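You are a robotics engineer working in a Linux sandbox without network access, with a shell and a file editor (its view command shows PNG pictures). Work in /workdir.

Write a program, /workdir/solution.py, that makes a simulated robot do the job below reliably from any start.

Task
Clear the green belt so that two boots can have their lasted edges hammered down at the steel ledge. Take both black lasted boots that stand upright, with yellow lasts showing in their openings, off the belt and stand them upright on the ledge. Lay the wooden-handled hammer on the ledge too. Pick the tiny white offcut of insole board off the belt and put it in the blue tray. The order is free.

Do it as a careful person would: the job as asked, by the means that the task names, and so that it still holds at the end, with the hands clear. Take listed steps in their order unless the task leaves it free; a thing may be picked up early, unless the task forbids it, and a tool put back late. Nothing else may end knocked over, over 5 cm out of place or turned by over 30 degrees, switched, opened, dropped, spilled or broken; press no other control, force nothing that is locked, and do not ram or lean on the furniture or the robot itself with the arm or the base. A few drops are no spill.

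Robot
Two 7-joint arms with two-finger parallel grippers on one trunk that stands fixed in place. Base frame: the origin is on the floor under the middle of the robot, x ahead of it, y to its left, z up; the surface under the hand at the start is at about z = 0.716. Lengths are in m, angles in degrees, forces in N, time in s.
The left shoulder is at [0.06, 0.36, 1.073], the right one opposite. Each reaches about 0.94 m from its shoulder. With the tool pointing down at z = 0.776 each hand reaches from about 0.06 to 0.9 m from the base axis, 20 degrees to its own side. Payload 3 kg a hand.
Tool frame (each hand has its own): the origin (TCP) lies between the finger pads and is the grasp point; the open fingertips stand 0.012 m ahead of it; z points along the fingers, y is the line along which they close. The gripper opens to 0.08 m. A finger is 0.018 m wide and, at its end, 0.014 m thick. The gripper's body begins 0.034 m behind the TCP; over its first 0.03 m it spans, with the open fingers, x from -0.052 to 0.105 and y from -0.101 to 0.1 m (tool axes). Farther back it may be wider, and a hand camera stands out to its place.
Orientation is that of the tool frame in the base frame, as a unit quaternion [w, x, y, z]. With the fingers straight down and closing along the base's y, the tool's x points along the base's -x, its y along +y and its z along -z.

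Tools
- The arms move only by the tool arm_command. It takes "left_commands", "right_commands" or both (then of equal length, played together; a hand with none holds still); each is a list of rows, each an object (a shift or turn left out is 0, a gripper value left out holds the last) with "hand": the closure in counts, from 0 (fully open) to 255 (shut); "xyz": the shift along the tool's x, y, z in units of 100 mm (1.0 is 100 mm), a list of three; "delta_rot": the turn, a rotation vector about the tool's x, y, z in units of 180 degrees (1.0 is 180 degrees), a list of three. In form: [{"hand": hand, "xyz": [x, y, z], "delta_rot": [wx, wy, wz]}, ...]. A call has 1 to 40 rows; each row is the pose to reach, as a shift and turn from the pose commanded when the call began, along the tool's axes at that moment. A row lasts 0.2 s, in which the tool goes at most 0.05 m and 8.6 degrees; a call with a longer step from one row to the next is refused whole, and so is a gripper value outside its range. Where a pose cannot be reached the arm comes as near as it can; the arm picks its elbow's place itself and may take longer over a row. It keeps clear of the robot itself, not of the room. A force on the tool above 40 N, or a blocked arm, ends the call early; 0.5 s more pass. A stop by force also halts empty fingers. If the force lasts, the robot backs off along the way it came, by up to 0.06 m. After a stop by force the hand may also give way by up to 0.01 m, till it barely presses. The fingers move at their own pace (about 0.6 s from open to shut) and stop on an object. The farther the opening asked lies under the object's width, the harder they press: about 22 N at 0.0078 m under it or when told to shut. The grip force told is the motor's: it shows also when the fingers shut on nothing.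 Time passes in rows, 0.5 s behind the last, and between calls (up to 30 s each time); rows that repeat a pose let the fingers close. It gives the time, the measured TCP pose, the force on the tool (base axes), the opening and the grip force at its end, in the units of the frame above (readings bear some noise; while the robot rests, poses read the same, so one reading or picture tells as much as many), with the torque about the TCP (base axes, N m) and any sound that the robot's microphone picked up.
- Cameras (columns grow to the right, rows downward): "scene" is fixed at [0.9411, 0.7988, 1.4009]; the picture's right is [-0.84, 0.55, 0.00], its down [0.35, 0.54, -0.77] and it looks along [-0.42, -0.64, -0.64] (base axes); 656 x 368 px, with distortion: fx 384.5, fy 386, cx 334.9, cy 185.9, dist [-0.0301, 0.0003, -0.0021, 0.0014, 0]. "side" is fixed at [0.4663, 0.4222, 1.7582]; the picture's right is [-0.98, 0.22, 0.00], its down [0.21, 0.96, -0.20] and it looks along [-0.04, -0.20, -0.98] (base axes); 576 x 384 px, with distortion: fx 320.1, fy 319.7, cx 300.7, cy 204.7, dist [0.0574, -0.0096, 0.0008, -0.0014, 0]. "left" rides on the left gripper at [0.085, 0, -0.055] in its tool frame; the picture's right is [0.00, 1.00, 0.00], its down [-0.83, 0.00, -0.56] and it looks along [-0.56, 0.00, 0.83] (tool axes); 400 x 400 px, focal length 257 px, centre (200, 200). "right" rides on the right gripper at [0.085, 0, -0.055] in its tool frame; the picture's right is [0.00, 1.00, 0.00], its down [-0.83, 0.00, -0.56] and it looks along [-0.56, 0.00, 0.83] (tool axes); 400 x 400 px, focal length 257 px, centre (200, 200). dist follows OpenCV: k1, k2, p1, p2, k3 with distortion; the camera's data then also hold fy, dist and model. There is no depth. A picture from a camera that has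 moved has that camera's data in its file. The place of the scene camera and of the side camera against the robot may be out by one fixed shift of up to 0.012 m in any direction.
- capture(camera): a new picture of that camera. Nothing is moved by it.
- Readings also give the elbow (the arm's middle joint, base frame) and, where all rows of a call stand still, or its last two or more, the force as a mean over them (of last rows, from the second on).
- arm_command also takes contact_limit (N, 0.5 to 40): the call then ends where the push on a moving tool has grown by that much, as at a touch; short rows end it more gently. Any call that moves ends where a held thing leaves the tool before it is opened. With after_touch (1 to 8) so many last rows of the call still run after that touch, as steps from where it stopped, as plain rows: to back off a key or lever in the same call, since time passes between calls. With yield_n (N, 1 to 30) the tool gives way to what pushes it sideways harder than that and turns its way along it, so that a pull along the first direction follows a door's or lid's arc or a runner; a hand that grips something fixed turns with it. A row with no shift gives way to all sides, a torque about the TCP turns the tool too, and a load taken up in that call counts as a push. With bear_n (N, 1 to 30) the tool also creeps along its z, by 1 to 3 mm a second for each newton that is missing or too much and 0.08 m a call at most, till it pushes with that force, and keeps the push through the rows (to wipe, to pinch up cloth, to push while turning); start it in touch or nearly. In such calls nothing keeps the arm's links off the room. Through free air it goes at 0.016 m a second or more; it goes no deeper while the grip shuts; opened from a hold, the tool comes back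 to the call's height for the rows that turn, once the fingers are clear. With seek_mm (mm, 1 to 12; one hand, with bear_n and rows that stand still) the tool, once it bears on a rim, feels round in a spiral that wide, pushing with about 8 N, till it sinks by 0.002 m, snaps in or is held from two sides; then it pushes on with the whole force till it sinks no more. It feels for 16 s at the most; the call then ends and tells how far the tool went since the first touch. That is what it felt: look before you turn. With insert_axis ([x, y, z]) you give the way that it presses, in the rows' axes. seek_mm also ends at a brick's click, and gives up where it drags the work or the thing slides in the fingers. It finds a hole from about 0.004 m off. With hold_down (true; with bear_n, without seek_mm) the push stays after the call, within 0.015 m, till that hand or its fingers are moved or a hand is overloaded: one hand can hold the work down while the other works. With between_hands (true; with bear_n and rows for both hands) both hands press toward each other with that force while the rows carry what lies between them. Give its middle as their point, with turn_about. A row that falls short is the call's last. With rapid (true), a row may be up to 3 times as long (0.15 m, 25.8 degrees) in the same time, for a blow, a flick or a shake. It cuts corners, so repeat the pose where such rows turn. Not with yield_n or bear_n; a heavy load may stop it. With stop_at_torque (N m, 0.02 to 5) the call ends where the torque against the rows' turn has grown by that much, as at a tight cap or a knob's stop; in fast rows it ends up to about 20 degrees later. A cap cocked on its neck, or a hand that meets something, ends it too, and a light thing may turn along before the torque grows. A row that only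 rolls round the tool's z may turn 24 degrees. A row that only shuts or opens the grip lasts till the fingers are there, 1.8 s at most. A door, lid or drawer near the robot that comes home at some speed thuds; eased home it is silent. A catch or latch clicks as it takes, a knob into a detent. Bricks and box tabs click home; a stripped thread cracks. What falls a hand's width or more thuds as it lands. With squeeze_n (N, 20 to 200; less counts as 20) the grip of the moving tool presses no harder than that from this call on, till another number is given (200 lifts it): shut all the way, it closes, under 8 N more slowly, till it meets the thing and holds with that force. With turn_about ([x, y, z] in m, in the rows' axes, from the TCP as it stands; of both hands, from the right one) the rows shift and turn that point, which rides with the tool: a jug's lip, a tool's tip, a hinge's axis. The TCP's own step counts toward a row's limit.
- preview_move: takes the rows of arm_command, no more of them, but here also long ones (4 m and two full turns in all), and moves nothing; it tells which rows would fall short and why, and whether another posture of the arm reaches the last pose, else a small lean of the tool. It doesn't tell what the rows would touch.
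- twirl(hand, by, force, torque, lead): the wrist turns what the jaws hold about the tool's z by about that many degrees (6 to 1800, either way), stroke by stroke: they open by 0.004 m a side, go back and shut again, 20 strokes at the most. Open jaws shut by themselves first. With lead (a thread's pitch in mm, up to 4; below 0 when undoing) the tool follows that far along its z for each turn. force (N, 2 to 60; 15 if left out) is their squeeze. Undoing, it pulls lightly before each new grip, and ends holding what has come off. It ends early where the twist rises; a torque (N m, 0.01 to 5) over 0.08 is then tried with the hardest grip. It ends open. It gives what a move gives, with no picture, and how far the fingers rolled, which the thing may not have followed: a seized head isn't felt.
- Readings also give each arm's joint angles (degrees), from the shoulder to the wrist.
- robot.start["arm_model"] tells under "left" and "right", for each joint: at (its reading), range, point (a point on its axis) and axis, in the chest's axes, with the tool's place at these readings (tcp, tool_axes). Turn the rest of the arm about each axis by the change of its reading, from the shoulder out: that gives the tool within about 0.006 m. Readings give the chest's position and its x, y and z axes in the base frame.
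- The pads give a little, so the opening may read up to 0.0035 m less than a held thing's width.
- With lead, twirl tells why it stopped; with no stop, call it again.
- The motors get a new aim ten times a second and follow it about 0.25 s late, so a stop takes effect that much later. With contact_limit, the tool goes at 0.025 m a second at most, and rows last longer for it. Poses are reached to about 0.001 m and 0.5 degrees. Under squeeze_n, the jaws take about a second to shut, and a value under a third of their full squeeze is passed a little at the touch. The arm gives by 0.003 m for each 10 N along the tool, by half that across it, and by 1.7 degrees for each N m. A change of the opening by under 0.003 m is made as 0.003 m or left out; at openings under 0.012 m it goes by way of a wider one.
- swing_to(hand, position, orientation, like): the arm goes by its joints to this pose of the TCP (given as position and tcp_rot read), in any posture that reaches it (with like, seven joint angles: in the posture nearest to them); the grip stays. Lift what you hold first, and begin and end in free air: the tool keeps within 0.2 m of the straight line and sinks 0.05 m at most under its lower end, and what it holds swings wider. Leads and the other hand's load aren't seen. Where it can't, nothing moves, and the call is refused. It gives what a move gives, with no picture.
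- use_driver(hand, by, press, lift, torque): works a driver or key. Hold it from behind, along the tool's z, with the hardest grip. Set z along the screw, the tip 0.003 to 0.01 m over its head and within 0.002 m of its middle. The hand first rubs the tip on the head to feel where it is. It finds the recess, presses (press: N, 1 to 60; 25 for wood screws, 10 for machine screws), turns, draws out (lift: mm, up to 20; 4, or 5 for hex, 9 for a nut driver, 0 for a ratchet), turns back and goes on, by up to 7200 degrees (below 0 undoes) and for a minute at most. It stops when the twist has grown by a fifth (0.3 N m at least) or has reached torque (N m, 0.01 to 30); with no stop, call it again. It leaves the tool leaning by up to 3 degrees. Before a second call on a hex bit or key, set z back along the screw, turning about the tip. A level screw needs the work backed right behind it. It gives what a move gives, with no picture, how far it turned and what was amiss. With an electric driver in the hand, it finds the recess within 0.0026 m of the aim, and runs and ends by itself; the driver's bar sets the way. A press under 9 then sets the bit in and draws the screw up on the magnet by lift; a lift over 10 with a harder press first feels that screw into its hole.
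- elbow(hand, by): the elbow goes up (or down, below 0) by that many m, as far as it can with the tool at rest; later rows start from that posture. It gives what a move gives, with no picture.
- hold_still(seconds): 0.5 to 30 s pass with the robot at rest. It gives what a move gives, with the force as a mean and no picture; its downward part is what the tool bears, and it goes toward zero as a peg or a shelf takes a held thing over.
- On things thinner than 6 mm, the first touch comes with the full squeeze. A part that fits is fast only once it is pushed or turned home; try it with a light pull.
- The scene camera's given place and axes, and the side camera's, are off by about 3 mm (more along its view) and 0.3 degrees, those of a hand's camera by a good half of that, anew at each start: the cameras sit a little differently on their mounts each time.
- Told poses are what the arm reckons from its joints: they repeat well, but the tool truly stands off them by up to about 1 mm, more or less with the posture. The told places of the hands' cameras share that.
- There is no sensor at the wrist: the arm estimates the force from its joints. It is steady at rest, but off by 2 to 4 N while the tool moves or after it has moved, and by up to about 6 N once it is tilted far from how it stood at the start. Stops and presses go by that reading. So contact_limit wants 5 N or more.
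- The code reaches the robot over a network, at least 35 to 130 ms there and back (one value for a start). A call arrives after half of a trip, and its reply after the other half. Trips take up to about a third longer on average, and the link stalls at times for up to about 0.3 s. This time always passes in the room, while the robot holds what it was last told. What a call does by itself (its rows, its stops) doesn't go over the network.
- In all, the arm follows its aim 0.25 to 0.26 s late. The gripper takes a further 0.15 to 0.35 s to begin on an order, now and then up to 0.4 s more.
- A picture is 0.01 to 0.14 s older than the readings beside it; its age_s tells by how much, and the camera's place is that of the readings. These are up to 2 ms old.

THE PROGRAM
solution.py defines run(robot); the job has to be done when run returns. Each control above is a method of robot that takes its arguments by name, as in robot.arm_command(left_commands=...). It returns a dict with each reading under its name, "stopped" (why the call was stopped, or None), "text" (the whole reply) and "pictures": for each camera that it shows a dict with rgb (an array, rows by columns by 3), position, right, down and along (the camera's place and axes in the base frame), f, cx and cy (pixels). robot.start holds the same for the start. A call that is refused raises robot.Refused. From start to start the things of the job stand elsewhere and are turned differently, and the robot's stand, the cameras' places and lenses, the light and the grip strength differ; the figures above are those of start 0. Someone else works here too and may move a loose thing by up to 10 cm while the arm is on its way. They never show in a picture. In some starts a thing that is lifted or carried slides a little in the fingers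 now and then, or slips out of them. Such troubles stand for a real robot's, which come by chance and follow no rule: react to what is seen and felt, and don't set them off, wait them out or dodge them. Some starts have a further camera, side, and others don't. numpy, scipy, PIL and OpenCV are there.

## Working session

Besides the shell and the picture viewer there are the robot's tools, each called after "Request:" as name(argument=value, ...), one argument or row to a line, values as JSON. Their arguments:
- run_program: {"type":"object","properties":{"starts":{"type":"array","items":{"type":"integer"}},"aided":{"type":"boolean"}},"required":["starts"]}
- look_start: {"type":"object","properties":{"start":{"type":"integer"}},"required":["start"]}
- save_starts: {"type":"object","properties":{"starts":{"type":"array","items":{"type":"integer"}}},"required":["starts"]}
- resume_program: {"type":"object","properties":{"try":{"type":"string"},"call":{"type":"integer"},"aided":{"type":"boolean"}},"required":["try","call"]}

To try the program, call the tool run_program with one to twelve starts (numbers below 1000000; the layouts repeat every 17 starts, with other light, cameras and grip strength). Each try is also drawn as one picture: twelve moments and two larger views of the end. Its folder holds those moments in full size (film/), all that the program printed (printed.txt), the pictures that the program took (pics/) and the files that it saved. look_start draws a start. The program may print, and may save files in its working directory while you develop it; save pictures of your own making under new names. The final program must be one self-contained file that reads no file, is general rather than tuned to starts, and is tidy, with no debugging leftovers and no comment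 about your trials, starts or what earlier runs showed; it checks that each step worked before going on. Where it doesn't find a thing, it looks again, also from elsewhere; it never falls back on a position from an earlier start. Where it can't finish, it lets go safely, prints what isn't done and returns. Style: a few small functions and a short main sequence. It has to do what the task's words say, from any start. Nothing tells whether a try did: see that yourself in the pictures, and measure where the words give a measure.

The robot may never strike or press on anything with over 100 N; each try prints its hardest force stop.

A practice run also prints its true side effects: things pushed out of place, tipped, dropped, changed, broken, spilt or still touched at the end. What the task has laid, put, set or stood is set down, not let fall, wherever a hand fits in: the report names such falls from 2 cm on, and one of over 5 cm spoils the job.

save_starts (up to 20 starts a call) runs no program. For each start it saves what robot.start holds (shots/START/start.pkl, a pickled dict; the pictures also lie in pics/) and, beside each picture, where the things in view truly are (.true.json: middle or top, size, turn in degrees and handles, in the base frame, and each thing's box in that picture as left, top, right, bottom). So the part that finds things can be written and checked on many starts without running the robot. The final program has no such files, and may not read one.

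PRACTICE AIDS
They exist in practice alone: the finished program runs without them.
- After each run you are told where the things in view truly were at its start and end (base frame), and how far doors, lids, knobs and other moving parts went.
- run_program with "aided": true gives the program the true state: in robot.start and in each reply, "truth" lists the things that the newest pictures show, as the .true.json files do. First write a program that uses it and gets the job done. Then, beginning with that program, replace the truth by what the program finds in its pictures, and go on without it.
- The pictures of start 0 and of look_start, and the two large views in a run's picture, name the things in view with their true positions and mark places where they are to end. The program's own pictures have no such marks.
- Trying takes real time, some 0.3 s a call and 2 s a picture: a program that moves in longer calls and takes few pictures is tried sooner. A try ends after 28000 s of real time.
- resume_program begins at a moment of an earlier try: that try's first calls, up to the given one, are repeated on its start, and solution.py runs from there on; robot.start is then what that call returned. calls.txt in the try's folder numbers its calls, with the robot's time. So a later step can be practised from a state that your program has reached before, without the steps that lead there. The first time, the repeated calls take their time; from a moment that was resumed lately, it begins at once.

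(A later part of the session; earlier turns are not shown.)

```bash
cd /workdir && cat src/c_finding.py src/d_arm.py
```

```text
# ---------------------------------------------------------------- finding

LEAST_MATCH = {"boot": 0.82, "hammer": 0.65, "tray": 0.55}
BOOT_AXIS = np.linspace([-0.08, 0, 0], [0.08, 0, 0], 9)
OFFCUT_RIM = np.array([(x, y, 0) for x in range(-24, 25, 6) for y in (-11, 11)]
                      + [(x, y, 0) for x in (-24, 24) for y in (-5, 0, 5)]) / 1000


@dataclass(eq=False)
class Thing:
    name: str
    shape: dict
    pose: np.ndarray
    score: float

    @property
    def pieces(self):
        return [piece for pieces in self.shape.values() for piece in pieces]

    @property
    def footprint(self):
        """Points that cover the underside, in the thing's own frame."""
        mask = np.zeros((51, 51), np.uint8)
        for piece in self.pieces:
            fill(mask, piece[:, :2] / 0.006 + 25, 1)
        return np.c_[columns - 25, rows - 25, 0 * rows] * 0.006


def fitted(name, shapes, seed_groups, views):
    """The things that match from the best seed pose of each group, the best first."""
    things = []
    for seeds in seed_groups:
        shape, seed = max(product(shapes, seeds), key=lambda guess: match(*guess, views)[0])
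        pose, (score, _) = fit(shape, seed, views)
        if max(match(shape, pose, [view])[1] for view in views) > LEAST_MATCH[name]:
            things.append(Thing(name, shape, pose, score))
    return sorted(things, key=lambda thing: -thing.score)


def ground_z(point, edge):
    return LEDGE_Z if point[0] < edge else BELT_Z


def seeds_round(point, along, yaws, edge):
    """Poses of a thing that has this point at that place along its axis."""
    return [np.r_[put([[-along, 0, 0]], [*point[:2], ground_z(point, edge), yaw])[0], yaw] for yaw in yaws]


def find_boots(views, edge):
    """The two upright boots that match best and do not overlap, sought all round each yellow last."""
    lasts = []
    for patch in sorted((patch for view in views for patch in view.blobs("yellow", BELT_Z + 0.1, 100)), key=len)[::-1]:
        if all(np.linalg.norm(patch.mean(axis=0) - last) > 0.015 for last in lasts):
            lasts.append(patch.mean(axis=0))
    groups = [seeds_round(last, -0.055, range(yaw, yaw + 90, 15), edge) for last in lasts for yaw in (0, 90, 180, 270)]
    boots = [boot for boot in fitted("boot", [BOOT], groups, views)
             if max(match(LAST, boot.pose, [view])[1] for view in views) > 0.45]
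    pairs = [pair for pair in combinations(boots, 2) if cdist(*(put(BOOT_AXIS, boot.pose) for boot in pair)).min() > 0.045]
    return max(pairs, key=lambda pair: pair[0].score + pair[1].score, default=boots[:1])


def find_hammers(views, edge):
    handles = [long_axis(patch) for view in views for patch in view.blobs("brown", BELT_Z + 0.015, 150)]
    return fitted("hammer", HAMMERS, [seeds_round(middle, -0.018, [yaw + flip], edge)
                                      for middle, yaw, _, _ in handles for flip in (0, 180)], views)


def find_trays(views, edge):
    middles = [patch.mean(axis=0) for view in views for patch in view.blobs("blue", LEDGE_Z + 0.015, 600)]
    return fitted("tray", [TRAY], [seeds_round(middle, 0, range(0, 180, 15), edge) for middle in middles
                                   if edge - LEDGE_WIDTH < middle[0] < edge + 0.2], views)


def light_patches(view, z, image, contrast, setting):
    """Small patches at height z that stand out in an image and lie in that setting, each as pose, length and width."""
    xs, ys = np.arange(XS[0], XS[-1], 0.001), np.arange(YS[0], YS[-1], 0.001)
    values, seen, setting = (view.from_above(layer, z + 0.003, xs, ys) for layer in (image, view.open, setting))
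    ground = cv2.medianBlur(np.clip(np.rint(values), 1, 255).astype(np.uint8), 41).astype(np.float32)
    labels, _ = ndimage.label((seen > 0.99) & (values > (1 + contrast) * ground))
    for label, window in enumerate(ndimage.find_objects(labels), 1):
        patch, light = labels[window] == label, (values - ground)[window]
        if 200 < patch.sum() < 1200:
            core = np.argwhere(patch & (light > 0.5 * np.percentile(light[patch], 80)))
            middle, yaw, length, width = long_axis((core + [w.start for w in window]) * 0.001 + [xs[0], ys[0]])
            pose = np.r_[middle, z, yaw]
            rim = cells(put(OFFCUT_RIM, pose), xs, ys)
            around = values[rim][(seen[rim] > 0.99) & (setting[rim] > 0.5)]
            if len(around) > 12 and np.median(values[window][patch]) > (1 + 0.6 * contrast) * np.percentile(around, 85):
                yield pose, length, width


def offcut_patches(view, z):
    """Patches of the offcut's size that are lighter than the belt or the tray, or warmer than the steel."""
    r, g, b = view.image.transpose(2, 0, 1)
    steel = view.masks["steel"] & ~view.masks["leather"] & ~view.masks["blue"]
    for cue in ((r + 20, 0.3, view.open), (100 * (r + g) / (b + 1), 0.04, steel)):
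        for pose, length, width in light_patches(view, z, *cue):
            error = np.hypot((length - 0.036) / 0.005, (width - 0.0102) / 0.0028)
            if error < 1:
                yield Thing("offcut", OFFCUT, pose, 1 - error)


def find_offcuts(views, edge):
    """Patches of the offcut's size and colour, first the one that the views agree on best."""
    found = []
    for view in views:
        for thing in offcut_patches(view, BELT_Z):
            middle = view.pixels(put(np.linspace([-0.01, 0, 0.003], [0.01, 0, 0.003], 5), thing.pose))
            r, g, b = view.image[tuple(np.clip(np.rint(middle[:, ::-1]), 0, len(view.image) - 1).astype(int).T)].mean(0)
            if g > 95 and 0.955 < g / b < 1.05 and 0.76 < r / b < 1 and thing.pose[0] > edge - LEDGE_WIDTH:
                thing.pose[2] = ground_z(thing.pose, edge)
                found.append(thing)
    return sorted(found, key=lambda thing: -thing.score - sum(
        other.score for other in found if np.linalg.norm(other.pose[:2] - thing.pose[:2]) < 0.015))


def find_edge(views):
    """The x at which the steel ledge gives way to the belt."""
    xs, steps = np.arange(0.25, 0.8, 0.001), []
    for view in views:
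        belt = view.from_above(view.masks["belt"] & view.open, LEDGE_Z, xs)
        steel = view.from_above(view.masks["steel"] & ~view.masks["leather"] & view.open, LEDGE_Z, xs)
        step = (ndimage.uniform_filter1d(belt, 30, axis=0, origin=-15)
                + ndimage.uniform_filter1d(steel, 30, axis=0, origin=14))
        steps += list(xs[step.argmax(axis=0)][step.max(axis=0) > 1.8])
    return np.median(steps) - 0.002 if len(steps) > 50 else None


def still_there(thing, view, correct=True):
    """Whether the view shows the thing about where it was; if asked, its pose is then corrected."""
    if thing.name == "offcut":
        poses = [other.pose for other in offcut_patches(view, thing.pose[2])]
    else:
        pose, (_, share) = fit(thing.shape, thing.pose, [view])
        poses = [pose] * int(share > LEAST_MATCH[thing.name] - 0.1)
    for pose in poses:
        change = np.r_[pose[:2] - thing.pose[:2], 0, wrap(2 * (pose[3] - thing.pose[3])) / 2]
        if np.linalg.norm(change[:2]) < (0.02 if correct else 0.03) and abs(change[3]) < 12:
            thing.pose = thing.pose + change * correct
            return True
    return False


class Scene:
    """What a set of views shows: the things of the job, the bare steel and the height of all else."""

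    def __init__(self, views, edge):
        self.edge = edge
        self.boots = find_boots(views, edge)
        self.hammer, self.tray, self.offcut = (next(iter(found), None) for found in (
            find_hammers(views, edge), find_trays(views, edge), find_offcuts(views, edge)))
        self.things = [thing for thing in (*self.boots, self.hammer, self.tray, self.offcut) if thing]
        self.ledge = np.outer((XS > edge - LEDGE_WIDTH) & (XS < edge), np.ones(len(YS), bool))
        plain = np.max([view.from_above(view.plain, LEDGE_Z) for view in views], axis=0) > 0.9
        labels, _ = ndimage.label(plain & self.ledge)
        self.bare = (labels > 0) & (np.bincount(labels.ravel())[labels] > 600)
        shown = np.max([view.from_above(view.beside(self.things), LEDGE_Z) for view in views], axis=0) > 0.9
        clutter = shown & ~self.bare & ndimage.binary_erosion(self.ledge, iterations=2)
        # A thing that is not known is taken to be as high as it is wide.
        width = ndimage.maximum_filter(2 * CELL * ndimage.distance_transform_edt(clutter), 15)
        self.clutter = np.where(clutter, LEDGE_Z + np.minimum(width, 0.11), 0)

    def heights(self, without):
        """The top of all but one thing, widened a little, over the ground."""
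        others = np.max([self.clutter] + [height_map(thing) for thing in self.things if thing is not without], axis=0)
        ground = np.where(ndimage.binary_dilation(self.ledge), LEDGE_Z, BELT_Z)
        return np.maximum(ndimage.maximum_filter(others, 5), ground)

    def on_ledge(self, thing):
        xs = put(thing.footprint, thing.pose)[:, 0]
        return self.edge - LEDGE_WIDTH - 0.008 < xs.min() and xs.max() < self.edge + 0.008

    def in_tray(self, thing):
        return self.tray is not None and bool(np.all(np.abs(local(thing.pose[:3], self.tray.pose)[:2]) < (0.08, 0.055)))

    def misplaced(self):
        """The things that are yet to be moved, the tallest first."""
        return ([thing for thing in (*self.boots, self.hammer) if thing and not self.on_ledge(thing)]
                + [thing for thing in (self.offcut,) if thing and not self.in_tray(thing)])

    def missing(self):
        return ["boot"] * (2 - len(self.boots)) + [
            name for name in ("hammer", "tray", "offcut") if getattr(self, name) is None]


def height_map(thing):
    layers = np.zeros((len(thing.pieces), len(XS), len(YS)), np.float32)
    for layer, piece in zip(layers, thing.pieces):
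        points = put(piece, thing.pose)
        fill(layer, (points[:, 1::-1] - [YS[0], XS[0]]) / CELL, points[:, 2].max())
    return layers.max(axis=0)


# ---------------------------------------------------------------- the arms

TRAVEL_Z = 0.96
PARKED = {"left": (0.5, 0.58, 1.1, 0, 0), "right": (0.5, -0.42, 1.1, 0, 0)}


def orientation(pose):
    return (Rotation.from_euler("z", pose[3], degrees=True) * Rotation.from_matrix(np.diag([-1.0, 1, -1]))
            * Rotation.from_euler("y", pose[4], degrees=True))


def at_height(pose, z):
    return np.r_[pose[:2], z, pose[3:]]


def raised(pose, by):
    return pose + np.array([0, 0, by, 0, 0])


class Arm:
    def __init__(self, robot, side):
        self.robot, self.side = robot, side
        self.sign = 1 if side == "left" else -1
        self.shoulder = np.array([0.06, 0.36 * self.sign, 1.073])
        self.other_hand = PARKED["right" if side == "left" else "left"][1]
        self.read(robot.start)

    def read(self, reply):
        self.stopped, self.opening = reply.get("stopped") or "", reply[self.side + "_width"]
        self.turn = Rotation.from_quat(np.roll(reply[self.side + "_tcp_rot"], -1))
        x, y, _ = self.turn.as_matrix().T
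        angles = np.degrees([np.arctan2(-y[0], y[1]), np.arcsin(x[2])])
        self.pose = self.unwound(np.r_[reply[self.side + "_position"], angles])

    def bearing(self, poses):
        return np.degrees(np.arctan2(poses[..., 1] - self.shoulder[1], poses[..., 0] - self.shoulder[0]))

    def roll(self, poses):
        """How far the wrist is turned from the middle of its range."""
        return poses[..., 3] - self.bearing(poses) + 45 * self.sign

    def unwound(self, poses):
        """The same poses, with the yaw counted the way the wrist has to turn."""
        poses = np.array(poses, float)
        poses[..., 3] += wrap(self.roll(poses)) - self.roll(poses)
        return poses

    def strain(self, poses):
        """0 for poses in easy reach, rising to 1 at the limits of the arm, and infinite beyond."""
        flange, ahead = np.moveaxis(tool_points([[0, 0, -0.207], [0, 0, 0.793]], poses) - self.shoulder, -2, 0)
        along = np.sum(flange * (ahead - flange), axis=-1)
        wrist = np.hypot(along, np.sqrt(np.sum(flange ** 2, axis=-1) - along ** 2) - 0.088)
        # A post stands beside the shoulder, and the elbow swings out farther the lower the hand is.
        outward = self.sign * self.bearing(poses) - np.where(poses[..., 2] < 0.78, 29, 40)
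        apart = self.sign * (poses[..., 1] - self.other_hand)
        worst = np.max([(wrist - 0.67) / 0.042, (0.275 - wrist) / 0.035, (np.abs(self.roll(poses)) - 120) / 28,
                        outward / 9, (0.38 - apart) / 0.15, 0 * wrist], axis=0)
        return np.where(worst < 1, worst ** 2, np.inf)

    def command(self, rows, **options):
        self.read(self.robot.arm_command(**{self.side + "_commands": rows}, **options))

    def is_at(self, pose):
        off = self.pose - pose
        return np.linalg.norm(off[:3]) < 0.005 and np.hypot(wrap(off[3]), off[4]) < 1.5

    def go(self, target, step=0.04, **options):
        """Move straight to the pose, at most a step a row. True if the tool got there."""
        way = target - self.pose
        count = int(np.ceil(max(np.linalg.norm(way[:3]) / step, np.hypot(*way[3:]) / 6, 1)))
        poses = self.pose + np.outer(np.arange(1, count + 1) / count, way)
        for part in np.array_split(poses, -(-count // 28)):
            back = self.turn.inv()
            self.command([{"xyz": list(10 * back.apply(pose[:3] - self.pose[:3])),
                           "delta_rot": list((back * orientation(pose)).as_rotvec() / np.pi)} for pose in part], **options)
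            if self.stopped or not self.is_at(part[-1]):
                "as much as" in self.stopped or print("   .. short", self.side, self.pose.round(3), part[-1].round(3), self.stopped[:90])  # DEV
                return False
        return True

    def swing(self, target):
        """Travel through free air, to a posture with the elbow upright and so clear of the room."""
        target = self.unwound(target)
        bearing = self.bearing(target)
        like = [-self.sign * bearing, 10, 0, 120, 0, 55, self.sign * (target[3] - bearing)]
        try:
            self.read(self.robot.swing_to(hand=self.side, position=list(target[:3]), like=like,
                                          orientation=list(np.roll(orientation(target).as_quat(), 1))))
        except self.robot.Refused as e:
            print("   .. swing refused", target.round(3), str(e)[:150])  # DEV
            return self.go(target)
        self.is_at(target) or print("   .. swing short", self.pose.round(3), target.round(3), self.stopped[:90])  # DEV
        return self.is_at(target)

    def feel_down(self, pose, step, beyond=0.0):
        """Go down to the pose, or so far beyond it, till something bears. Tells how far above the pose that was."""
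        for _ in range(4):
            before = self.pose[2]
            if self.go(raised(pose, -beyond), step, contact_limit=5) or self.dropped():
                break
            if min(before - self.pose[2], self.pose[2] - pose[2]) < 0.0015:
                break
        return self.pose[2] - pose[2]

    def grip(self, opening, **options):
        if abs(opening - self.opening) > 0.003:
            self.command([{"hand": int(round(255 * (1 - opening / 0.08)))}], **options)

    def dropped(self):
        return "left the tool" in self.stopped

    def rise(self):
        if self.pose[2] < TRAVEL_Z - 0.06:
            self.go(raised(self.pose, 0.05), 0.012)
            self.go(at_height(self.pose, TRAVEL_Z))

    def park(self):
        self.rise()
        if not self.is_at(PARKED[self.side]):
            self.swing(PARKED[self.side])

    def look(self):
        return View(self.robot.capture(camera=self.side)["pictures"][self.side], self.pose, self.opening)

    def look_from(self, x, y, z, pitch):
        """A view with the camera at this place and the fingers out of its way."""
        self.swing(np.r_[[x, y, z] - tool_points([CAMERA_AT], [0, 0, 0, 0, pitch])[0], 0, pitch])
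        self.grip(0.08)
        return self.look()
```

```bash
cd /workdir && cat src/e_planning.py src/f_job.py; cat dev_tail.py; cat t_post.py
```

```text
# ---------------------------------------------------------------- planning

@dataclass(frozen=True)
class Grip:
    """A way to hold a thing, in its own frame."""
    along: float
    tip_height: float
    turn: float
    opening: float
    held_width: tuple
    cost: float
    pitch: float = 0

    def tool_pose(self, poses):
        poses = np.asarray(poses, float)
        pitch = np.radians(self.pitch)
        height = self.tip_height + 0.012 * np.cos(pitch) + 0.009 * abs(np.sin(pitch))
        yaw = poses[..., 3:] + self.turn
        return np.concatenate([put([[self.along, 0, height]], poses)[..., 0, :], yaw, 0 * yaw + self.pitch], -1)


GRIPS = {
    "boot": [Grip(-0.022, 0.080, 0, 0.08, (0.024, 0.056), 0)],
    "hammer": [Grip(along, height, 0, opening, (0.014, 0.028), cost) for along, height, opening, cost in (
        (0.052, 0.0035, 0.05, 0), (0.052, 0.0035, 0.036, 1), (0.052, 0.007, 0.05, 1.5), (0.02, 0.0035, 0.05, 9))],
    "offcut": [Grip(0, 0, turn, opening, (0.005, 0.016), cost + abs(turn) / 20)
               for opening, cost in ((0.032, 0), (0.022, 1)) for turn in (0, -15, 15)]
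    + [Grip(along, 0, 0, 0.022, (0.005, 0.016), 2.5) for along in (-0.012, 0.012)]
    + [Grip(0, 0, 90, 0.052, (0.03, 0.04), 2.5)],
}
PITCHES = (0, -10, 10, -18, 18, 26, 34)
HEADROOM = {"boot": 0.038, "hammer": 0.03, "offcut": 0.014}
PALM = np.array(list(product(np.linspace(-0.045, 0.105, 9), np.linspace(-0.101, 0.101, 11), [-0.034]))
                + list(product((-0.06, 0.12), np.linspace(-0.11, 0.11, 12), [-0.064])))


@dataclass
class Plan:
    arm: Arm
    thing: Thing
    grip: Grip
    place: np.ndarray
    via: np.ndarray = None

    @property
    def grasp(self):
        return self.arm.unwound(self.grip.tool_pose(self.thing.pose))

    @property
    def key(self):
        return self.thing.name, self.arm.side, self.grip, *np.round(self.thing.pose[:2] / 0.03)


def hand_points(opening):
    """The underside of the hand in the tool frame."""
    fingers = [(x, side * (opening / 2 + y), z) for x in (-0.009, 0.009) for side in (1, -1)
               for y, z in ((0, 0.012), (0.014, 0.012), (0.022, -0.012))]
    return np.vstack([fingers, PALM])


def gap(points, heights):
    """The least height of the points over the map."""
    return np.min(points[..., 2] - heights[cells(points)], axis=-1)


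def pose_cost(arm, poses, opening, heights, ground):
    """How awkward it is to come down to these poses, for the arm and among the things."""
    strain = np.max([arm.strain(poses + [0, 0, up, 0, 0]) for up in (0, 0.06, 0.13, 0.2)], axis=0)
    room = gap(tool_points(hand_points(opening), poses), np.where(heights > ground + 0.001, heights, 0))
    return 2 * strain + (poses[..., 4] / 20) ** 2 + np.where(room > -0.002, 150 * np.maximum(0.01 - room, 0), np.inf)


def ledge_spots(scene, thing):
    """Poses in which the thing lies on steel that is bare or that only it covers now, and their costs."""
    covered = ndimage.binary_dilation(height_map(thing), iterations=5) & (scene.heights(without=thing) <= LEDGE_Z)
    room = CELL * ndimage.distance_transform_edt(scene.bare | covered & ndimage.binary_erosion(scene.ledge))
    middles = [(XS[i], YS[j]) for i, j in np.argwhere(room > 0.016) if i % 2 == 0 and j % 2 == 0]
    poses = np.array([(x, y, LEDGE_Z, yaw) for x, y in middles for yaw in range(0, 360, 10)]).reshape(-1, 4)
    for points in (thing.footprint[::25], thing.footprint):
        spare = room[cells(put(points, poses))].min(axis=-1)
        poses, spare = poses[spare > 0.006], spare[spare > 0.006]
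    costs = (np.maximum(0.028 - spare, 0) / 0.0055) ** 2
    if thing.name == "boot":
        # The boots go to the far end of the bare stretch, to leave room for what follows.
        nearest = put(thing.footprint, poses)[..., 1].min(axis=-1)
        costs += 20 * (nearest.max(initial=-1) - nearest)
    best = np.argsort(costs)[:1500]
    return poses[best], costs[best]


def tray_places(tray, grip):
    """Tool poses that lay the offcut on the tray's floor, and their costs."""
    options = list(product((0, -0.025, 0.025), (0, -0.012, 0.012), range(0, 360, 20), PITCHES))
    places = [replace(grip, pitch=pitch).tool_pose(np.r_[put([[x, y, 0.0055]], tray.pose)[0], yaw])
              for x, y, yaw, pitch in options]
    return np.array(places), np.array([30 * np.hypot(x, y) + abs(pitch - grip.pitch) / 20 for x, y, _, pitch in options])


def best_route(plan, heights):
    """The cost of the easiest way from the grasp to the place, and the pose it goes by, at the height it needs."""
    start, end = at_height(plan.grasp, plan.place[2]), plan.place
    vias = np.array([start + (end - start) * [part, part, 0, turn, turn] + [dx, dy, 0, 0, 0] for part, turn, dx, dy
                     in product((0, 0.5, 1), (0, 0.5, 1), (0, 0.07, 0.14), (0, -0.07, 0.07))])[:, None]
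    steps = np.linspace(0, 1, 18)[:, None]
    poses = np.concatenate([start + (vias - start) * steps, vias + (end - vias) * steps], axis=1)
    cargo = local(put(plan.thing.footprint[::3], plan.thing.pose), plan.grasp)
    room = np.minimum(gap(put(cargo, poses[..., :4]), heights), gap(tool_points(PALM, poses), heights)).min(axis=1)
    lifts = np.maximum(HEADROOM[plan.thing.name] - room, 0.015)
    poses[..., 2] += lifts[:, None]
    length = np.linalg.norm(np.diff(poses[..., :4], axis=1) * [1, 1, 0, 0.002], axis=-1).sum(axis=1)
    costs = 50 * lifts + 2 * length + plan.arm.strain(poses).max(axis=1)
    best = np.argmin(costs)
    return costs[best], poses[best, len(steps)]


def best_plan(scene, thing, arms, tried):
    """The cost of the easiest plan to move the thing, and that plan."""
    if thing.name == "offcut" and scene.tray is None:
        return np.inf, None
    heights, own = scene.heights(without=thing), height_map(thing)
    spots, spot_costs = (None, None) if thing.name == "offcut" else ledge_spots(scene, thing)
    options = []
    for arm, grip, flip, pitch in product(arms, GRIPS[thing.name], (0, 180), PITCHES):
        grip = replace(grip, turn=grip.turn + flip, pitch=pitch)
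        trial = Plan(arm, thing, grip, None)
        cost = grip.cost + tried[trial.key] ** 2 + pose_cost(arm, trial.grasp, grip.opening, heights, thing.pose[2])
        if np.isinf(cost) or gap(tool_points(PALM, trial.grasp), own) < 0:
            continue
        places, costs = tray_places(scene.tray, grip) if spots is None else (grip.tool_pose(spots), spot_costs)
        places = arm.unwound(places)
        costs = (cost + costs + np.abs(places[:, 3] - trial.grasp[3]) / 300
                 + pose_cost(arm, places, grip.opening, heights, LEDGE_Z + 0.006 * (spots is None)))
        options += [(costs[k], replace(trial, place=places[k])) for k in np.argsort(costs)[:6] if np.isfinite(costs[k])]
    routed = [(np.inf, None)]
    for cost, plan in sorted(options, key=lambda option: option[0])[:24]:
        route_cost, plan.via = best_route(plan, heights)
        routed.append((cost + route_cost, plan))
    return min(routed, key=lambda option: option[0])


def next_plan(scene, arms, tried):
    """The easiest plan for the first kind of thing that can be moved now."""
    for _, things in groupby(scene.misplaced(), key=lambda thing: thing.name):
        cost, plan = min((best_plan(scene, thing, arms, tried) for thing in things), key=lambda option: option[0])
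        if np.isfinite(cost):
            print("PLAN %.1f" % cost, plan.key[:3], plan.thing.pose.round(3), "grasp", plan.grasp.round(3), "via", plan.via.round(3), "place", plan.place.round(3))  # DEV
            return plan
    return None


# ---------------------------------------------------------------- the job

ROUNDS = 20
# Places of the camera (x, y, z, pitch): the usual ones, then more for what these do not show.
LOOKOUTS = [
    {"right": [(0.36, -0.2, 1.22, 15), (0.36, 0.12, 1.22, 15), (0.58, -0.05, 1.17, 5)],
     "left": [(0.56, 0.42, 1.2, 5), (0.36, 0.55, 1.22, 15)]},
    {"right": [(0.66, -0.3, 1.15, 10), (0.48, -0.1, 1.1, 20), (0.62, 0.02, 1.1, 0)],
     "left": [(0.48, 0.25, 1.1, 20), (0.7, 0.2, 1.12, 10), (0.62, 0.6, 1.15, 10)]},
]


def survey(arms):
    """Look over the ledge and the belt, from more places if something is not found."""
    views, scene = [], None
    for lookouts in LOOKOUTS:
        for arm, other in (arms, arms[::-1]):
            other.park()
            arm.rise()
            views += [arm.look_from(*lookout) for lookout in lookouts[arm.side]]
        edge = find_edge(views)
        scene = None if edge is None else Scene(views, edge)
        if scene: print("SCENE %.3f" % edge, *["%s %s" % (t.name, t.pose.round(3)) for t in scene.things])  # DEV
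        if scene and not scene.missing():
            break
    for arm in arms:
        arm.park()
    return scene


def approach(plan):
    """Bring the open fingers round the thing, looking on the way. False if it has moved or is out of reach."""
    arm, thing = plan.arm, plan.thing
    arm.grip(plan.grip.opening)
    # From close by, the hammer's head mirrors the belt and seems shifted.
    if not (arm.swing(at_height(plan.grasp, TRAVEL_Z)) and still_there(thing, arm.look())
            and arm.go(raised(plan.grasp, 0.055), 0.02) and still_there(thing, arm.look(), thing.name != "hammer")
            and arm.go(raised(plan.grasp, 0.053)) and arm.feel_down(raised(plan.grasp, 0.005), 0.003) < 0.003):
        return False
    if thing.name == "offcut":
        # It is so thin that the fingertips have to be right on the ground.
        above = arm.feel_down(plan.grasp, 0.001, beyond=0.005)
        print("   touch", (arm.pose - plan.grasp).round(4))  # DEV
        return above < 0.003
    return arm.feel_down(plan.grasp, 0.0015) < 0.004 and still_there(thing, arm.look(), correct=False)


def holds(plan):
    least, most = plan.grip.held_width
    return not plan.arm.dropped() and least < plan.arm.opening < most


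def carry(plan, start, end):
    """Lift the thing and take it by the planned way to over the end pose."""
    z = plan.via[2]
    return all(plan.arm.go(pose, step) and holds(plan)
               for pose, step in ((at_height(start, z), 0.008), (plan.via, 0.016), (at_height(end, z), 0.016)))


def set_down(plan, pose):
    """Lower the thing till it is borne. False if that happens well above the pose, or it is lost."""
    early = plan.arm.feel_down(raised(pose, 0.015), 0.003) > 0.003
    if not early and holds(plan):
        plan.arm.feel_down(pose, 0.0015, beyond=0.008)
        print("   set", (plan.arm.pose - pose).round(4))  # DEV
    return not early and holds(plan)


def move(plan, tray):
    """Carry out the plan as far as it goes; what cannot be set down in its place is taken back."""
    arm, small = plan.arm, plan.thing.name == "offcut"
    if not approach(plan):
        print("   approach failed")  # DEV
        return
    arm.grip(0, squeeze_n=20 if small else 200)
    start = arm.pose
    print("   grip", arm.opening, holds(plan))  # DEV
    placed = (holds(plan) and carry(plan, start, plan.place)
              and (not small or still_there(tray, arm.look())) and set_down(plan, plan.place))
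    print("   placed", placed, "holds", holds(plan), arm.opening)  # DEV
    if not placed and holds(plan) and carry(plan, arm.pose, start):
        set_down(plan, start)
    if small:
        # The fingertips leave the ground before they open, so as not to drag the tray.
        arm.go(raised(arm.pose, 0.0015))
    arm.grip(plan.grip.opening)


def run(robot):
    arms = [Arm(robot, "right"), Arm(robot, "left")]
    tried = Counter()
    scene = survey(arms)
    for _ in range(ROUNDS):
        plan = scene and next_plan(scene, arms, tried)
        if not plan:
            break
        tried[plan.key] += 1
        move(plan, scene.tray)
        scene = survey(arms)
    undone = ["ledge not found"] if scene is None else (
        [f"{name} not found" for name in scene.missing()] + [f"{thing.name} not in place" for thing in scene.misplaced()])
    print("Not done: " + ", ".join(undone) if undone else "Done.")

# ---- development logging (not part of the final program)
import pickle, sys
np.set_printoptions(suppress=True, linewidth=200)
_LOG = []; _Q = []; _T = {}
class _Spy:
    def __init__(s, robot): s.r = robot; s.start = robot.start; s.last = robot.start
    def note(s, r):
        for t in r.get("truth", []):
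            if t["name"] in ("shoe hammer", "insole offcut", "scrap tray", "lasting pincers", "mobile phone"):
                k = t["name"]
                if k in _T and np.linalg.norm(np.subtract(_T[k], t["centre"])) > 0.003: print("      ~", k, t["centre"], t["yaw"], t["tilt"])
                _T[k] = t["centre"]
            if t["name"] == "lasted boot":
                k = _T.setdefault("boots", [])
                if all(np.linalg.norm(np.subtract(c, t["centre"])) > 0.003 for c in k): k.append(t["centre"]); print("      ~ boot", t["centre"], t["yaw"], t["tilt"])
    def arm_command(s, **k): return s.log(s.r.arm_command(**k), "left" if "left_commands" in k else "right")
    def swing_to(s, **k): return s.log(s.r.swing_to(**k), k["hand"])
    def log(s, r, side):
        s.last = r
        if r.get("heard"): print("      heard", r["heard"])
        q = r[side + "_joint angles"]
        _Q.append((r["t"], side, q, r[side + "_elbow"], r[side + "_position"], r[side + "_tcp_rot"], r[side + "_force"], r["stopped"]))
        if "blocked" in (r["stopped"] or ""): print("      BLOCKED", side, q, r[side + "_elbow"])
        return r
    def capture(s, camera):
        r = s.r.capture(camera=camera); s.note(r)
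        _LOG.append((camera + " t=%.0f" % s.last["t"], r["pictures"][camera], r.get("truth"), s.last[camera + "_width"]))
        return r
    def __getattr__(s, n): return getattr(s.r, n)
_run = run
def run(robot):
    import contextlib
    spy = _Spy(robot); spy.note(robot.start)
    try:
        with open('log.txt', 'w') as f, contextlib.redirect_stdout(f): _run(spy)
    finally: pickle.dump(_LOG, open("views.pkl", "wb")); pickle.dump(_Q, open("q.pkl", "wb")); print(open("log.txt").read().splitlines()[-1:], "t", spy.last["t"], "elbow y max", max(q[3][1] for q in _Q), "j4 max", max(q[2][3] for q in _Q))
import pickle,glob,numpy as np,re,sys
from scipy.spatial.transform import Rotation as Rot
M=pickle.load(open('shots/0/start.pkl','rb'))['arm_model']['left']
def elbow(q):
    P=np.array(M['point'],float); A=np.array(M['axis'],float)
    for k in range(3):
        R=Rot.from_rotvec(A[k]*np.radians(q[k]-M['at'][k])); P[k+1:]=R.apply(P[k+1:]-P[k])+P[k]; A[k+1:]=R.apply(A[k+1:])
    return P[3]+[0,0,1.073],A[3]
def dist(q,post,L):
    p,a=elbow(q); c=p+L*a; return np.linalg.norm(np.maximum(np.abs(c[:2]-post)-0.02,0))
B=[([69.8,-26.4,-46.4],0.11),([28.6,-30.2,-47.6],0.06),([53.4,-16.6,-74.7],0.11),([-29.7,30.9,-23.2],0.11)]
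if len(sys.argv)==1:
  for L in (0.04,0.06,0.08,0.1): print(L,[(round(dist(q,[0.11,0.59],L),3),round(dist(q,[0.06,0.59],L),3)) for q,_ in B])
for d in sys.argv[1:]:
    edge=float(re.search(r'SCENE (\S+)',open(d+'/log.txt').read()).group(1)); n=int(d.split('start')[1])%17
    post=[0.11 if edge>0.49 else 0.06,0.64 if n in(7,14) else 0.59]
    Q=[q for q in pickle.load(open(d+'/q.pkl','rb')) if q[1]=='left']; q=min(Q,key=lambda q:dist(q[2],post,0.08))
    print(d[5:],'%.3f'%dist(q[2],post,0.08),np.round(q[4],3),np.round(q[2][:4]))
```

```bash
cd /workdir && cat > t_post2.py <<'E'
import pickle,glob,numpy as np,re,sys
from scipy.spatial.transform import Rotation as Rot
M=pickle.load(open('shots/0/start.pkl','rb'))['arm_model']['left']
print(M)
def chain(q):
    P=np.array(M['point'],float); A=np.array(M['axis'],float)
    for k in range(len(q)):
        if k+1>=len(P): break
        R=Rot.from_rotvec(A[k]*np.radians(q[k]-M['at'][k])); P[k+1:]=R.apply(P[k+1:]-P[k])+P[k]; A[k+1:]=R.apply(A[k+1:])
    return P+[0,0,1.073],A
def dist(q,post,L):
    P,A=chain(q[:4]); c=P[3]+L*A[3]; return np.linalg.norm(np.maximum(np.abs(c[:2]-post)-0.02,0))
B=[[-31.7,18.9,-11.3,139.6],[-33.2,23.8,-8.4,130.3],[-33.4,17.7,-14.7,142.6],[-29.7,30.9,-23.2,120],[69.8,-26.4,-46.4,120],[53.4,-16.6,-74.7,120]]
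F=[[-44,15,4,147],[-41,14,1,148]]
for q in B+F:
    P,A=chain(q); print(q,P[3].round(3),A[3].round(2),[round(dist(q,[0.11,0.59],L),3) for L in (0,0.04,0.06,0.08,0.1)])
E
python t_post2.py; python t_post.py runs/015_* runs/016_* runs/017_*; ls runs | tail -5; cat runs/018*/printed.txt | head -40
```

```text
{'at': [-13.31, -17.28, 2.09, 144.81, 0.79, 52.44, -11.79], 'range': [[-164.0, 164.0], [-99.0, 99.0], [-164.0, 164.0], [6.0, 174.0], [-164.0, 164.0], [-33.0, 179.0], [-209.0, 119.0]], 'point': [[0.06, 0.36, 0.0], [0.06, 0.36, 0.0], [-0.0313, 0.3384, 0.3017], [0.046, 0.3536, 0.3262], [0.3935, 0.425, 0.1576], [0.3935, 0.425, 0.1576], [0.4796, 0.4429, 0.0507]], 'axis': [[0.0, 0.0, -1.0], [-0.2302, 0.9731, 0.0], [0.289, 0.0684, -0.9549], [-0.1961, 0.9805, 0.0108], [-0.7762, -0.162, 0.6093], [-0.2043, 0.9789, 0.0], [-0.0003, 0.0, 1.0]], 'slides': [False, False, False, False, False, False, False], 'tcp': [0.4797, 0.4429, -0.0493], 'tool_axes': [[-1.0, 0.0, -0.0003], [0.0, 1.0, 0.0], [0.0003, 0.0, -1.0]]}
[-31.7, 18.9, -11.3, 139.6] [0.204 0.468 1.346] [-0.67  0.74  0.06] [np.float64(0.126), np.float64(0.087), np.float64(0.067), np.float64(0.048), np.float64(0.029)]
[-33.2, 23.8, -8.4, 130.3] [0.223 0.481 1.329] [-0.65  0.75  0.06] [np.float64(0.129), np.float64(0.089), np.float64(0.069), np.float64(0.05), np.float64(0.031)]
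[-33.4, 17.7, -14.7, 142.6] [0.192 0.472 1.35 ] [-0.73  0.67  0.08] [np.float64(0.116), np.float64(0.078), np.float64(0.06), np.float64(0.044), np.float64(0.03)]
[-29.7, 30.9, -23.2, 120] [0.241 0.501 1.305] [-0.75  0.63  0.2 ] [np.float64(0.131), np.float64(0.092), np.float64(0.073), np.float64(0.055), np.float64(0.037)]
[69.8, -26.4, -46.4, 120] [0.085 0.465 1.381] [ 0.42  0.85 -0.32] [np.float64(0.105), np.float64(0.071), np.float64(0.055), np.float64(0.038), np.float64(0.021)]
[53.4, -16.6, -74.7, 120] [0.083 0.463 1.382] [-0.34  0.9  -0.28] [np.float64(0.107), np.float64(0.074), np.float64(0.06), np.float64(0.049), np.float64(0.045)]
[-44, 15, 4, 147] [0.18  0.468 1.357] [-0.64  0.76 -0.02] [np.float64(0.114), np.float64(0.076), np.float64(0.057), np.float64(0.041), np.float64(0.026)]
[-41, 14, 1, 148] [0.179 0.462 1.36 ] [-0.64  0.77 -0.  ] [np.float64(0.119), np.float64(0.081), np.float64(0.063), np.float64(0.047), np.float64(0.032)]
015_start34 0.046 [0.398 0.645 0.812] [-41.  14.   1. 148.]
015_start35 0.089 [0.37  0.636 0.849] [-18.   5. -23. 153.]
015_start36 0.075 [0.369 0.635 0.812] [-33.  11.  -7. 153.]
015_start37 0.074 [0.368 0.636 0.812] [-34.  11.  -7. 153.]
015_start38 0.067 [0.389 0.636 0.813] [-25.  13. -13. 150.]
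015_start39 0.082 [0.392 0.634 0.827] [-29.  10. -10. 150.]
016_start40 0.066 [0.397 0.637 0.812] [-25.  14. -12. 149.]
016_start41 0.096 [0.396 0.674 0.812] [-46.  16.   2. 144.]
016_start42 0.061 [0.397 0.645 0.812] [-28.  14. -10. 148.]
016_start43 0.088 [0.369 0.643 0.827] [-20.  10. -21. 152.]
016_start44 0.056 [0.427 0.63  0.812] [-33.  16.  -3. 146.]
016_start45 0.081 [0.369 0.635 0.812] [-29.  12. -11. 153.]
017_start46 0.061 [0.396 0.67  0.827] [-43.  13.   0. 146.]
017_start47 0.089 [0.472 0.33  0.959] [ 25. -18. -23. 160.]
017_start48 0.104 [0.392 0.666 0.812] [-41.  15.  -2. 146.]
017_start49 0.054 [0.42  0.629 0.812] [-35.  15.  -2. 147.]
017_start50 0.041 [0.406 0.645 0.812] [-44.  15.   4. 147.]
017_start47
017_start48
017_start49
017_start50
018_start50
[  0.408   0.701   0.814 -52.464   0.152] bearing 44.4 [-31.7, 18.9, -11.3, 139.6] [0.2042, 0.4679, 1.3461] stopped in row 3 (left hand): the arm was blocked (forearm on something outside)
[ 4.5400e-01  7.2000e-01  8.1500e-01 -5.1439e+01 -4.0000e-03] bearing 42.4 [-33.2, 23.8, -8.4, 130.3] [0.223, 0.4809, 1.329] stopped in row 3 (left hand): the arm was blocked (forearm on something outside)
[  0.36    0.721   0.812 -50.565  -0.42 ] bearing 50.2 [-33.4, 17.7, -14.7, 142.6] [0.1918, 0.472, 1.3501] stopped in row 3 (left hand): the arm was blocked (forearm on something outside)
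```

```bash
cd /workdir && ls runs/018*/ runs/018*/film; tail -30 solution.py
```

```text
runs/018_start50/:
calls.txt
film
film.png
pics
printed.txt
solution.py

runs/018_start50/film:
00_0s.png
01_8s.png
02_13s.png
03_19s.png
04_24s.png
05_31s.png
06_42s.png
07_48s.png
08_55s.png
09_61s.png
10_69s.png
11_69s.png
    tried = Counter()
    scene = survey(arms)
    for _ in range(ROUNDS):
        plan = scene and next_plan(scene, arms, tried)
        if not plan:
            break
        tried[plan.key] += 1
        move(plan, scene.tray)
        scene = survey(arms)
    undone = ["ledge not found"] if scene is None else (
        [f"{name} not found" for name in scene.missing()] + [f"{thing.name} not in place" for thing in scene.misplaced()])
    print("Not done: " + ", ".join(undone) if undone else "Done.")

def run(robot):
    arm = Arm(robot, "left"); Arm(robot, "right").park()
    last = {}
    read = arm.read
    def spy(r): last.update(r); read(r)
    arm.read = spy
    for x, z in ((0.405, 0.812), (0.45, 0.812), (0.36, 0.812)):
        arm.park()
        for y in np.arange(0.62, 0.80, 0.012):
            p = np.array([x, y, z, -60, 0])
            if y == 0.62: arm.swing(at_height(p, 0.96)); arm.go(p, 0.02)
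            else:
                # turn the hand with the bearing so that the elbow stays upright
                p[3] = arm.pose[3] + arm.bearing(p) - arm.bearing(arm.pose); arm.go(p, 0.006)
            if arm.stopped: break
        print(arm.pose.round(3), "bearing %.1f" % arm.bearing(arm.pose), last["left_joint angles"][:4], last["left_elbow"], arm.stopped[:80])
        arm.go(np.r_[x, 0.6, arm.pose[2:]], 0.01)
```

View /workdir/runs/018_start50/film.png

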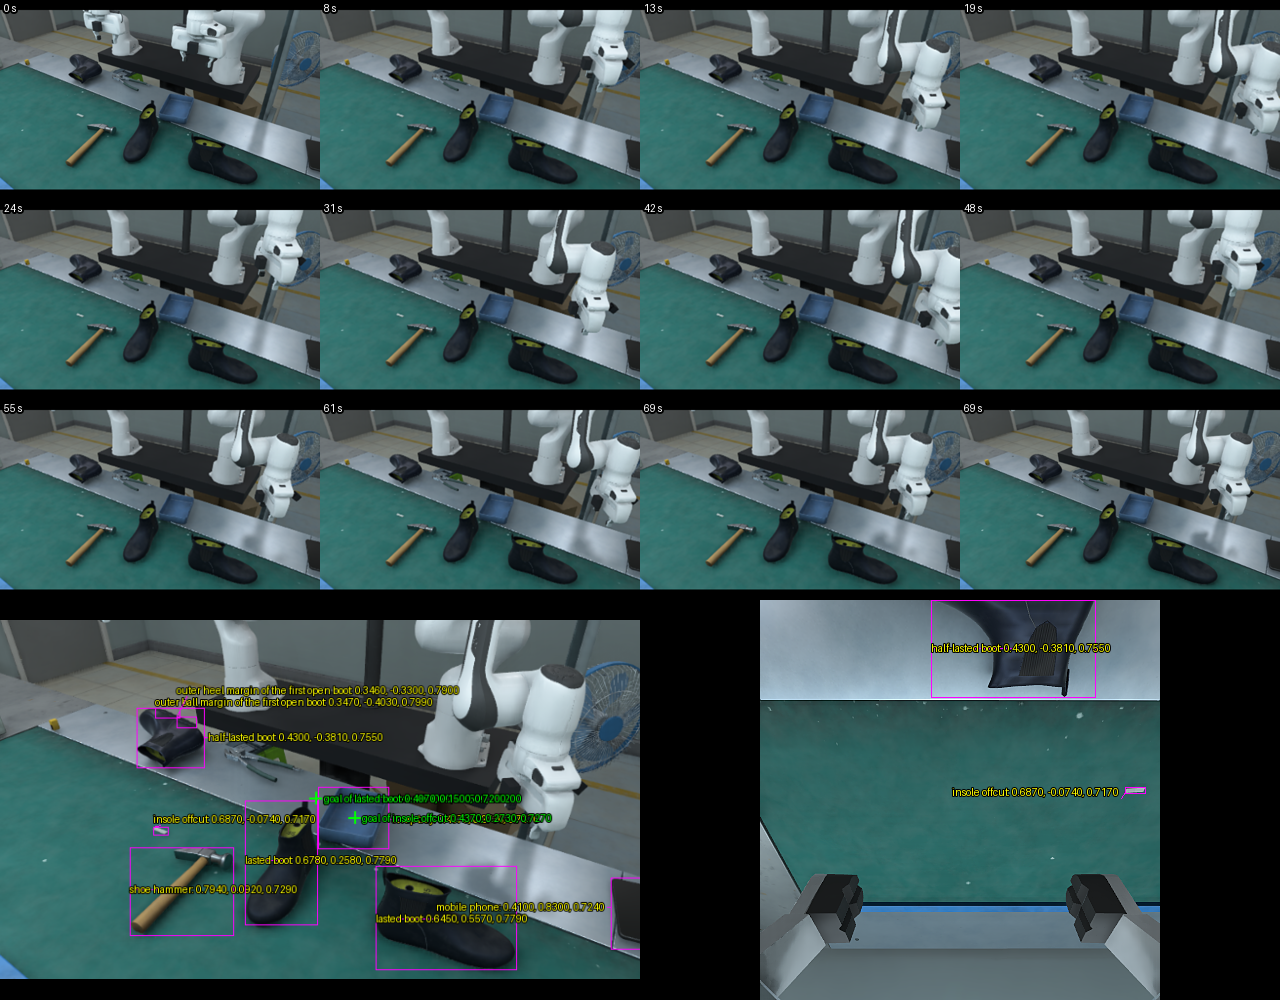

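```bash
cd /workdir && python -c "
from PIL import Image
a=[Image.open('runs/018_start50/film/%s.png'%n) for n in ('00_0s','03_19s','06_42s','09_61s')]
w,h=a[0].size; print(w,h)
o=Image.new('RGB',(2*w,2*h))
for i,x in enumerate(a): o.paste(x,((i%2)*w,(i//2)*h))
o.save('v/probe.png')"; cat runs/018_start50/calls.txt | head -60
```

```text
640 400
1 2.0 s swing_to
2 4.4 s swing_to
3 7.6 s swing_to
4 9.8 s arm_command
5 10.9 s arm_command
6 11.9 s arm_command
7 13.1 s arm_command
8 14.3 s arm_command
9 15.4 s arm_command
10 16.4 s arm_command
11 18.7 s arm_command
12 21.5 s arm_command
13 23.1 s arm_command
14 24.4 s arm_command
15 26.5 s swing_to
16 28.9 s swing_to
17 31.3 s arm_command
18 32.3 s arm_command
19 33.4 s arm_command
20 34.6 s arm_command
21 35.8 s arm_command
22 36.9 s arm_command
23 37.9 s arm_command
24 39.1 s arm_command
25 40.2 s arm_command
26 42.4 s arm_command
27 45.4 s arm_command
28 47.1 s arm_command
29 48.3 s arm_command
30 50.4 s swing_to
31 52.9 s swing_to
32 55.1 s arm_command
33 56.2 s arm_command
34 57.4 s arm_command
35 58.6 s arm_command
36 59.7 s arm_command
37 60.7 s arm_command
38 61.9 s arm_command
39 63.0 s arm_command
40 64.2 s arm_command
41 65.4 s arm_command
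42 68.6 s arm_command
```

View /workdir/v/probe.png

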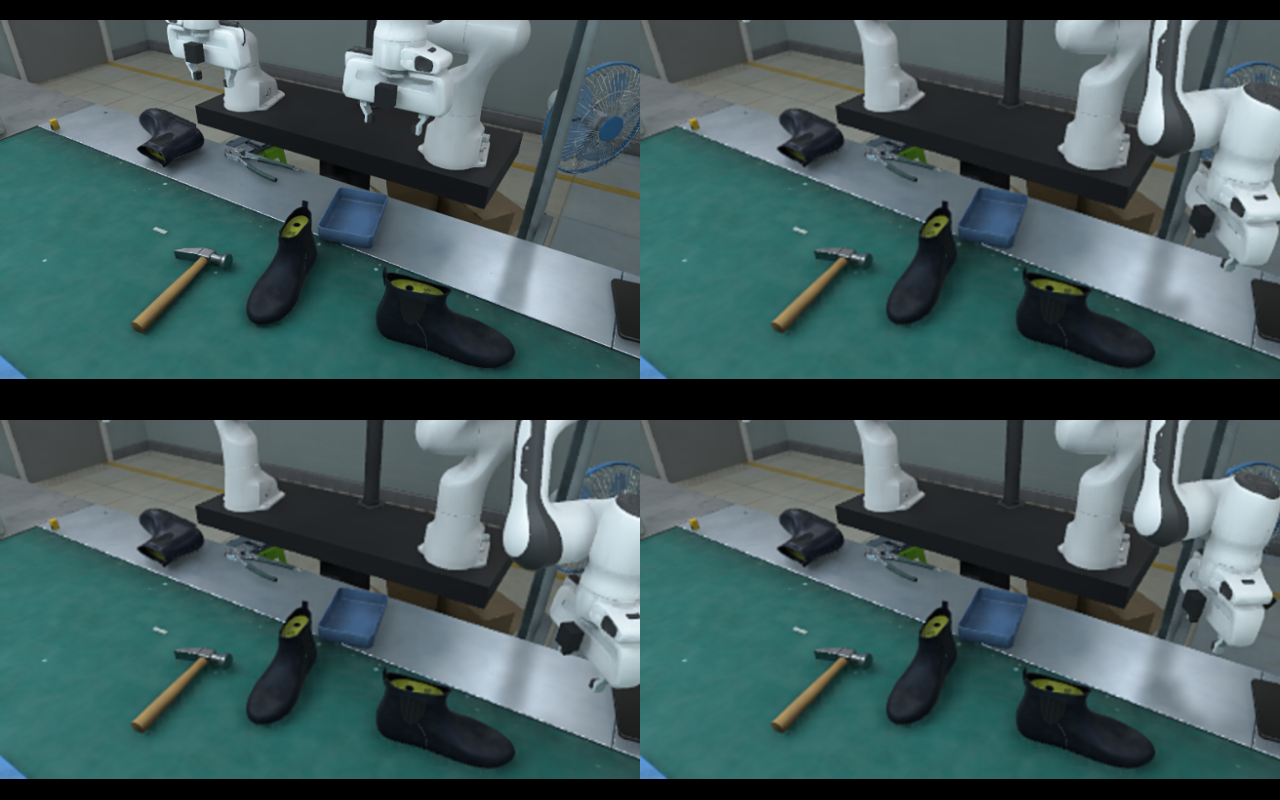

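```bash
cd /workdir && ls shots | head -30; ls shots/16 shots/16/pics; cat > t_post3.py <<'E'
import pickle,numpy as np,cv2,sys
from PIL import Image
out=[]
for n,post in ((16,(0.11,0.59)),(0,(0.11,0.59))):
    s=pickle.load(open('shots/%d/start.pkl'%n,'rb'))
    for cam in ('scene','side'):
        if cam not in s['pictures']: continue
        p=s['pictures'][cam]; im=cv2.resize(p['rgb'],None,fx=2,fy=2,interpolation=cv2.INTER_CUBIC).copy()
        R=np.array([p['right'],p['down'],p['along']]); K=np.array([[p['f'],0,p['cx']],[0,p.get('fy',p['f']),p['cy']],[0,0,1]])
        for dx in(-.02,.02):
          for dy in (-.02,.02):
            P=np.array([[post[0]+dx,post[1]+dy,z] for z in np.arange(0.3,1.55,0.1)]); L=(P-p['position'])@R.T
            uv=cv2.projectPoints(L,np.zeros(3),np.zeros(3),K,np.array(p.get('dist',[0]*5),float))[0][:,0]
            for u in uv: cv2.circle(im,tuple(int(x) for x in u*2),2,(255,0,0),-1)
        o=np.zeros((800,1400,3),np.uint8); o[:min(800,im.shape[0]),:min(1400,im.shape[1])]=im[:800,:1400]; out.append(o); print(n,cam,p['position'])
Image.fromarray(np.vstack(out[:2])).save('v/post.png')
E
python t_post3.py
```

```text
0
1
10
11
12
13
14
15
16
2
3
4
5
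6
7
8
9
shots/16:
pics
start.pkl

shots/16/pics:
000_left.json
000_left.png
000_left.true.json
000_right.json
000_right.png
000_right.true.json
000_scene.json
000_scene.png
000_scene.true.json
000_side.json
000_side.png
000_side.true.json
16 scene [1.1161 0.7408 1.3843]
16 side [0.7985 0.3739 1.7472]
0 scene [0.9411 0.7988 1.4009]
0 side [0.4663 0.4222 1.7582]
```

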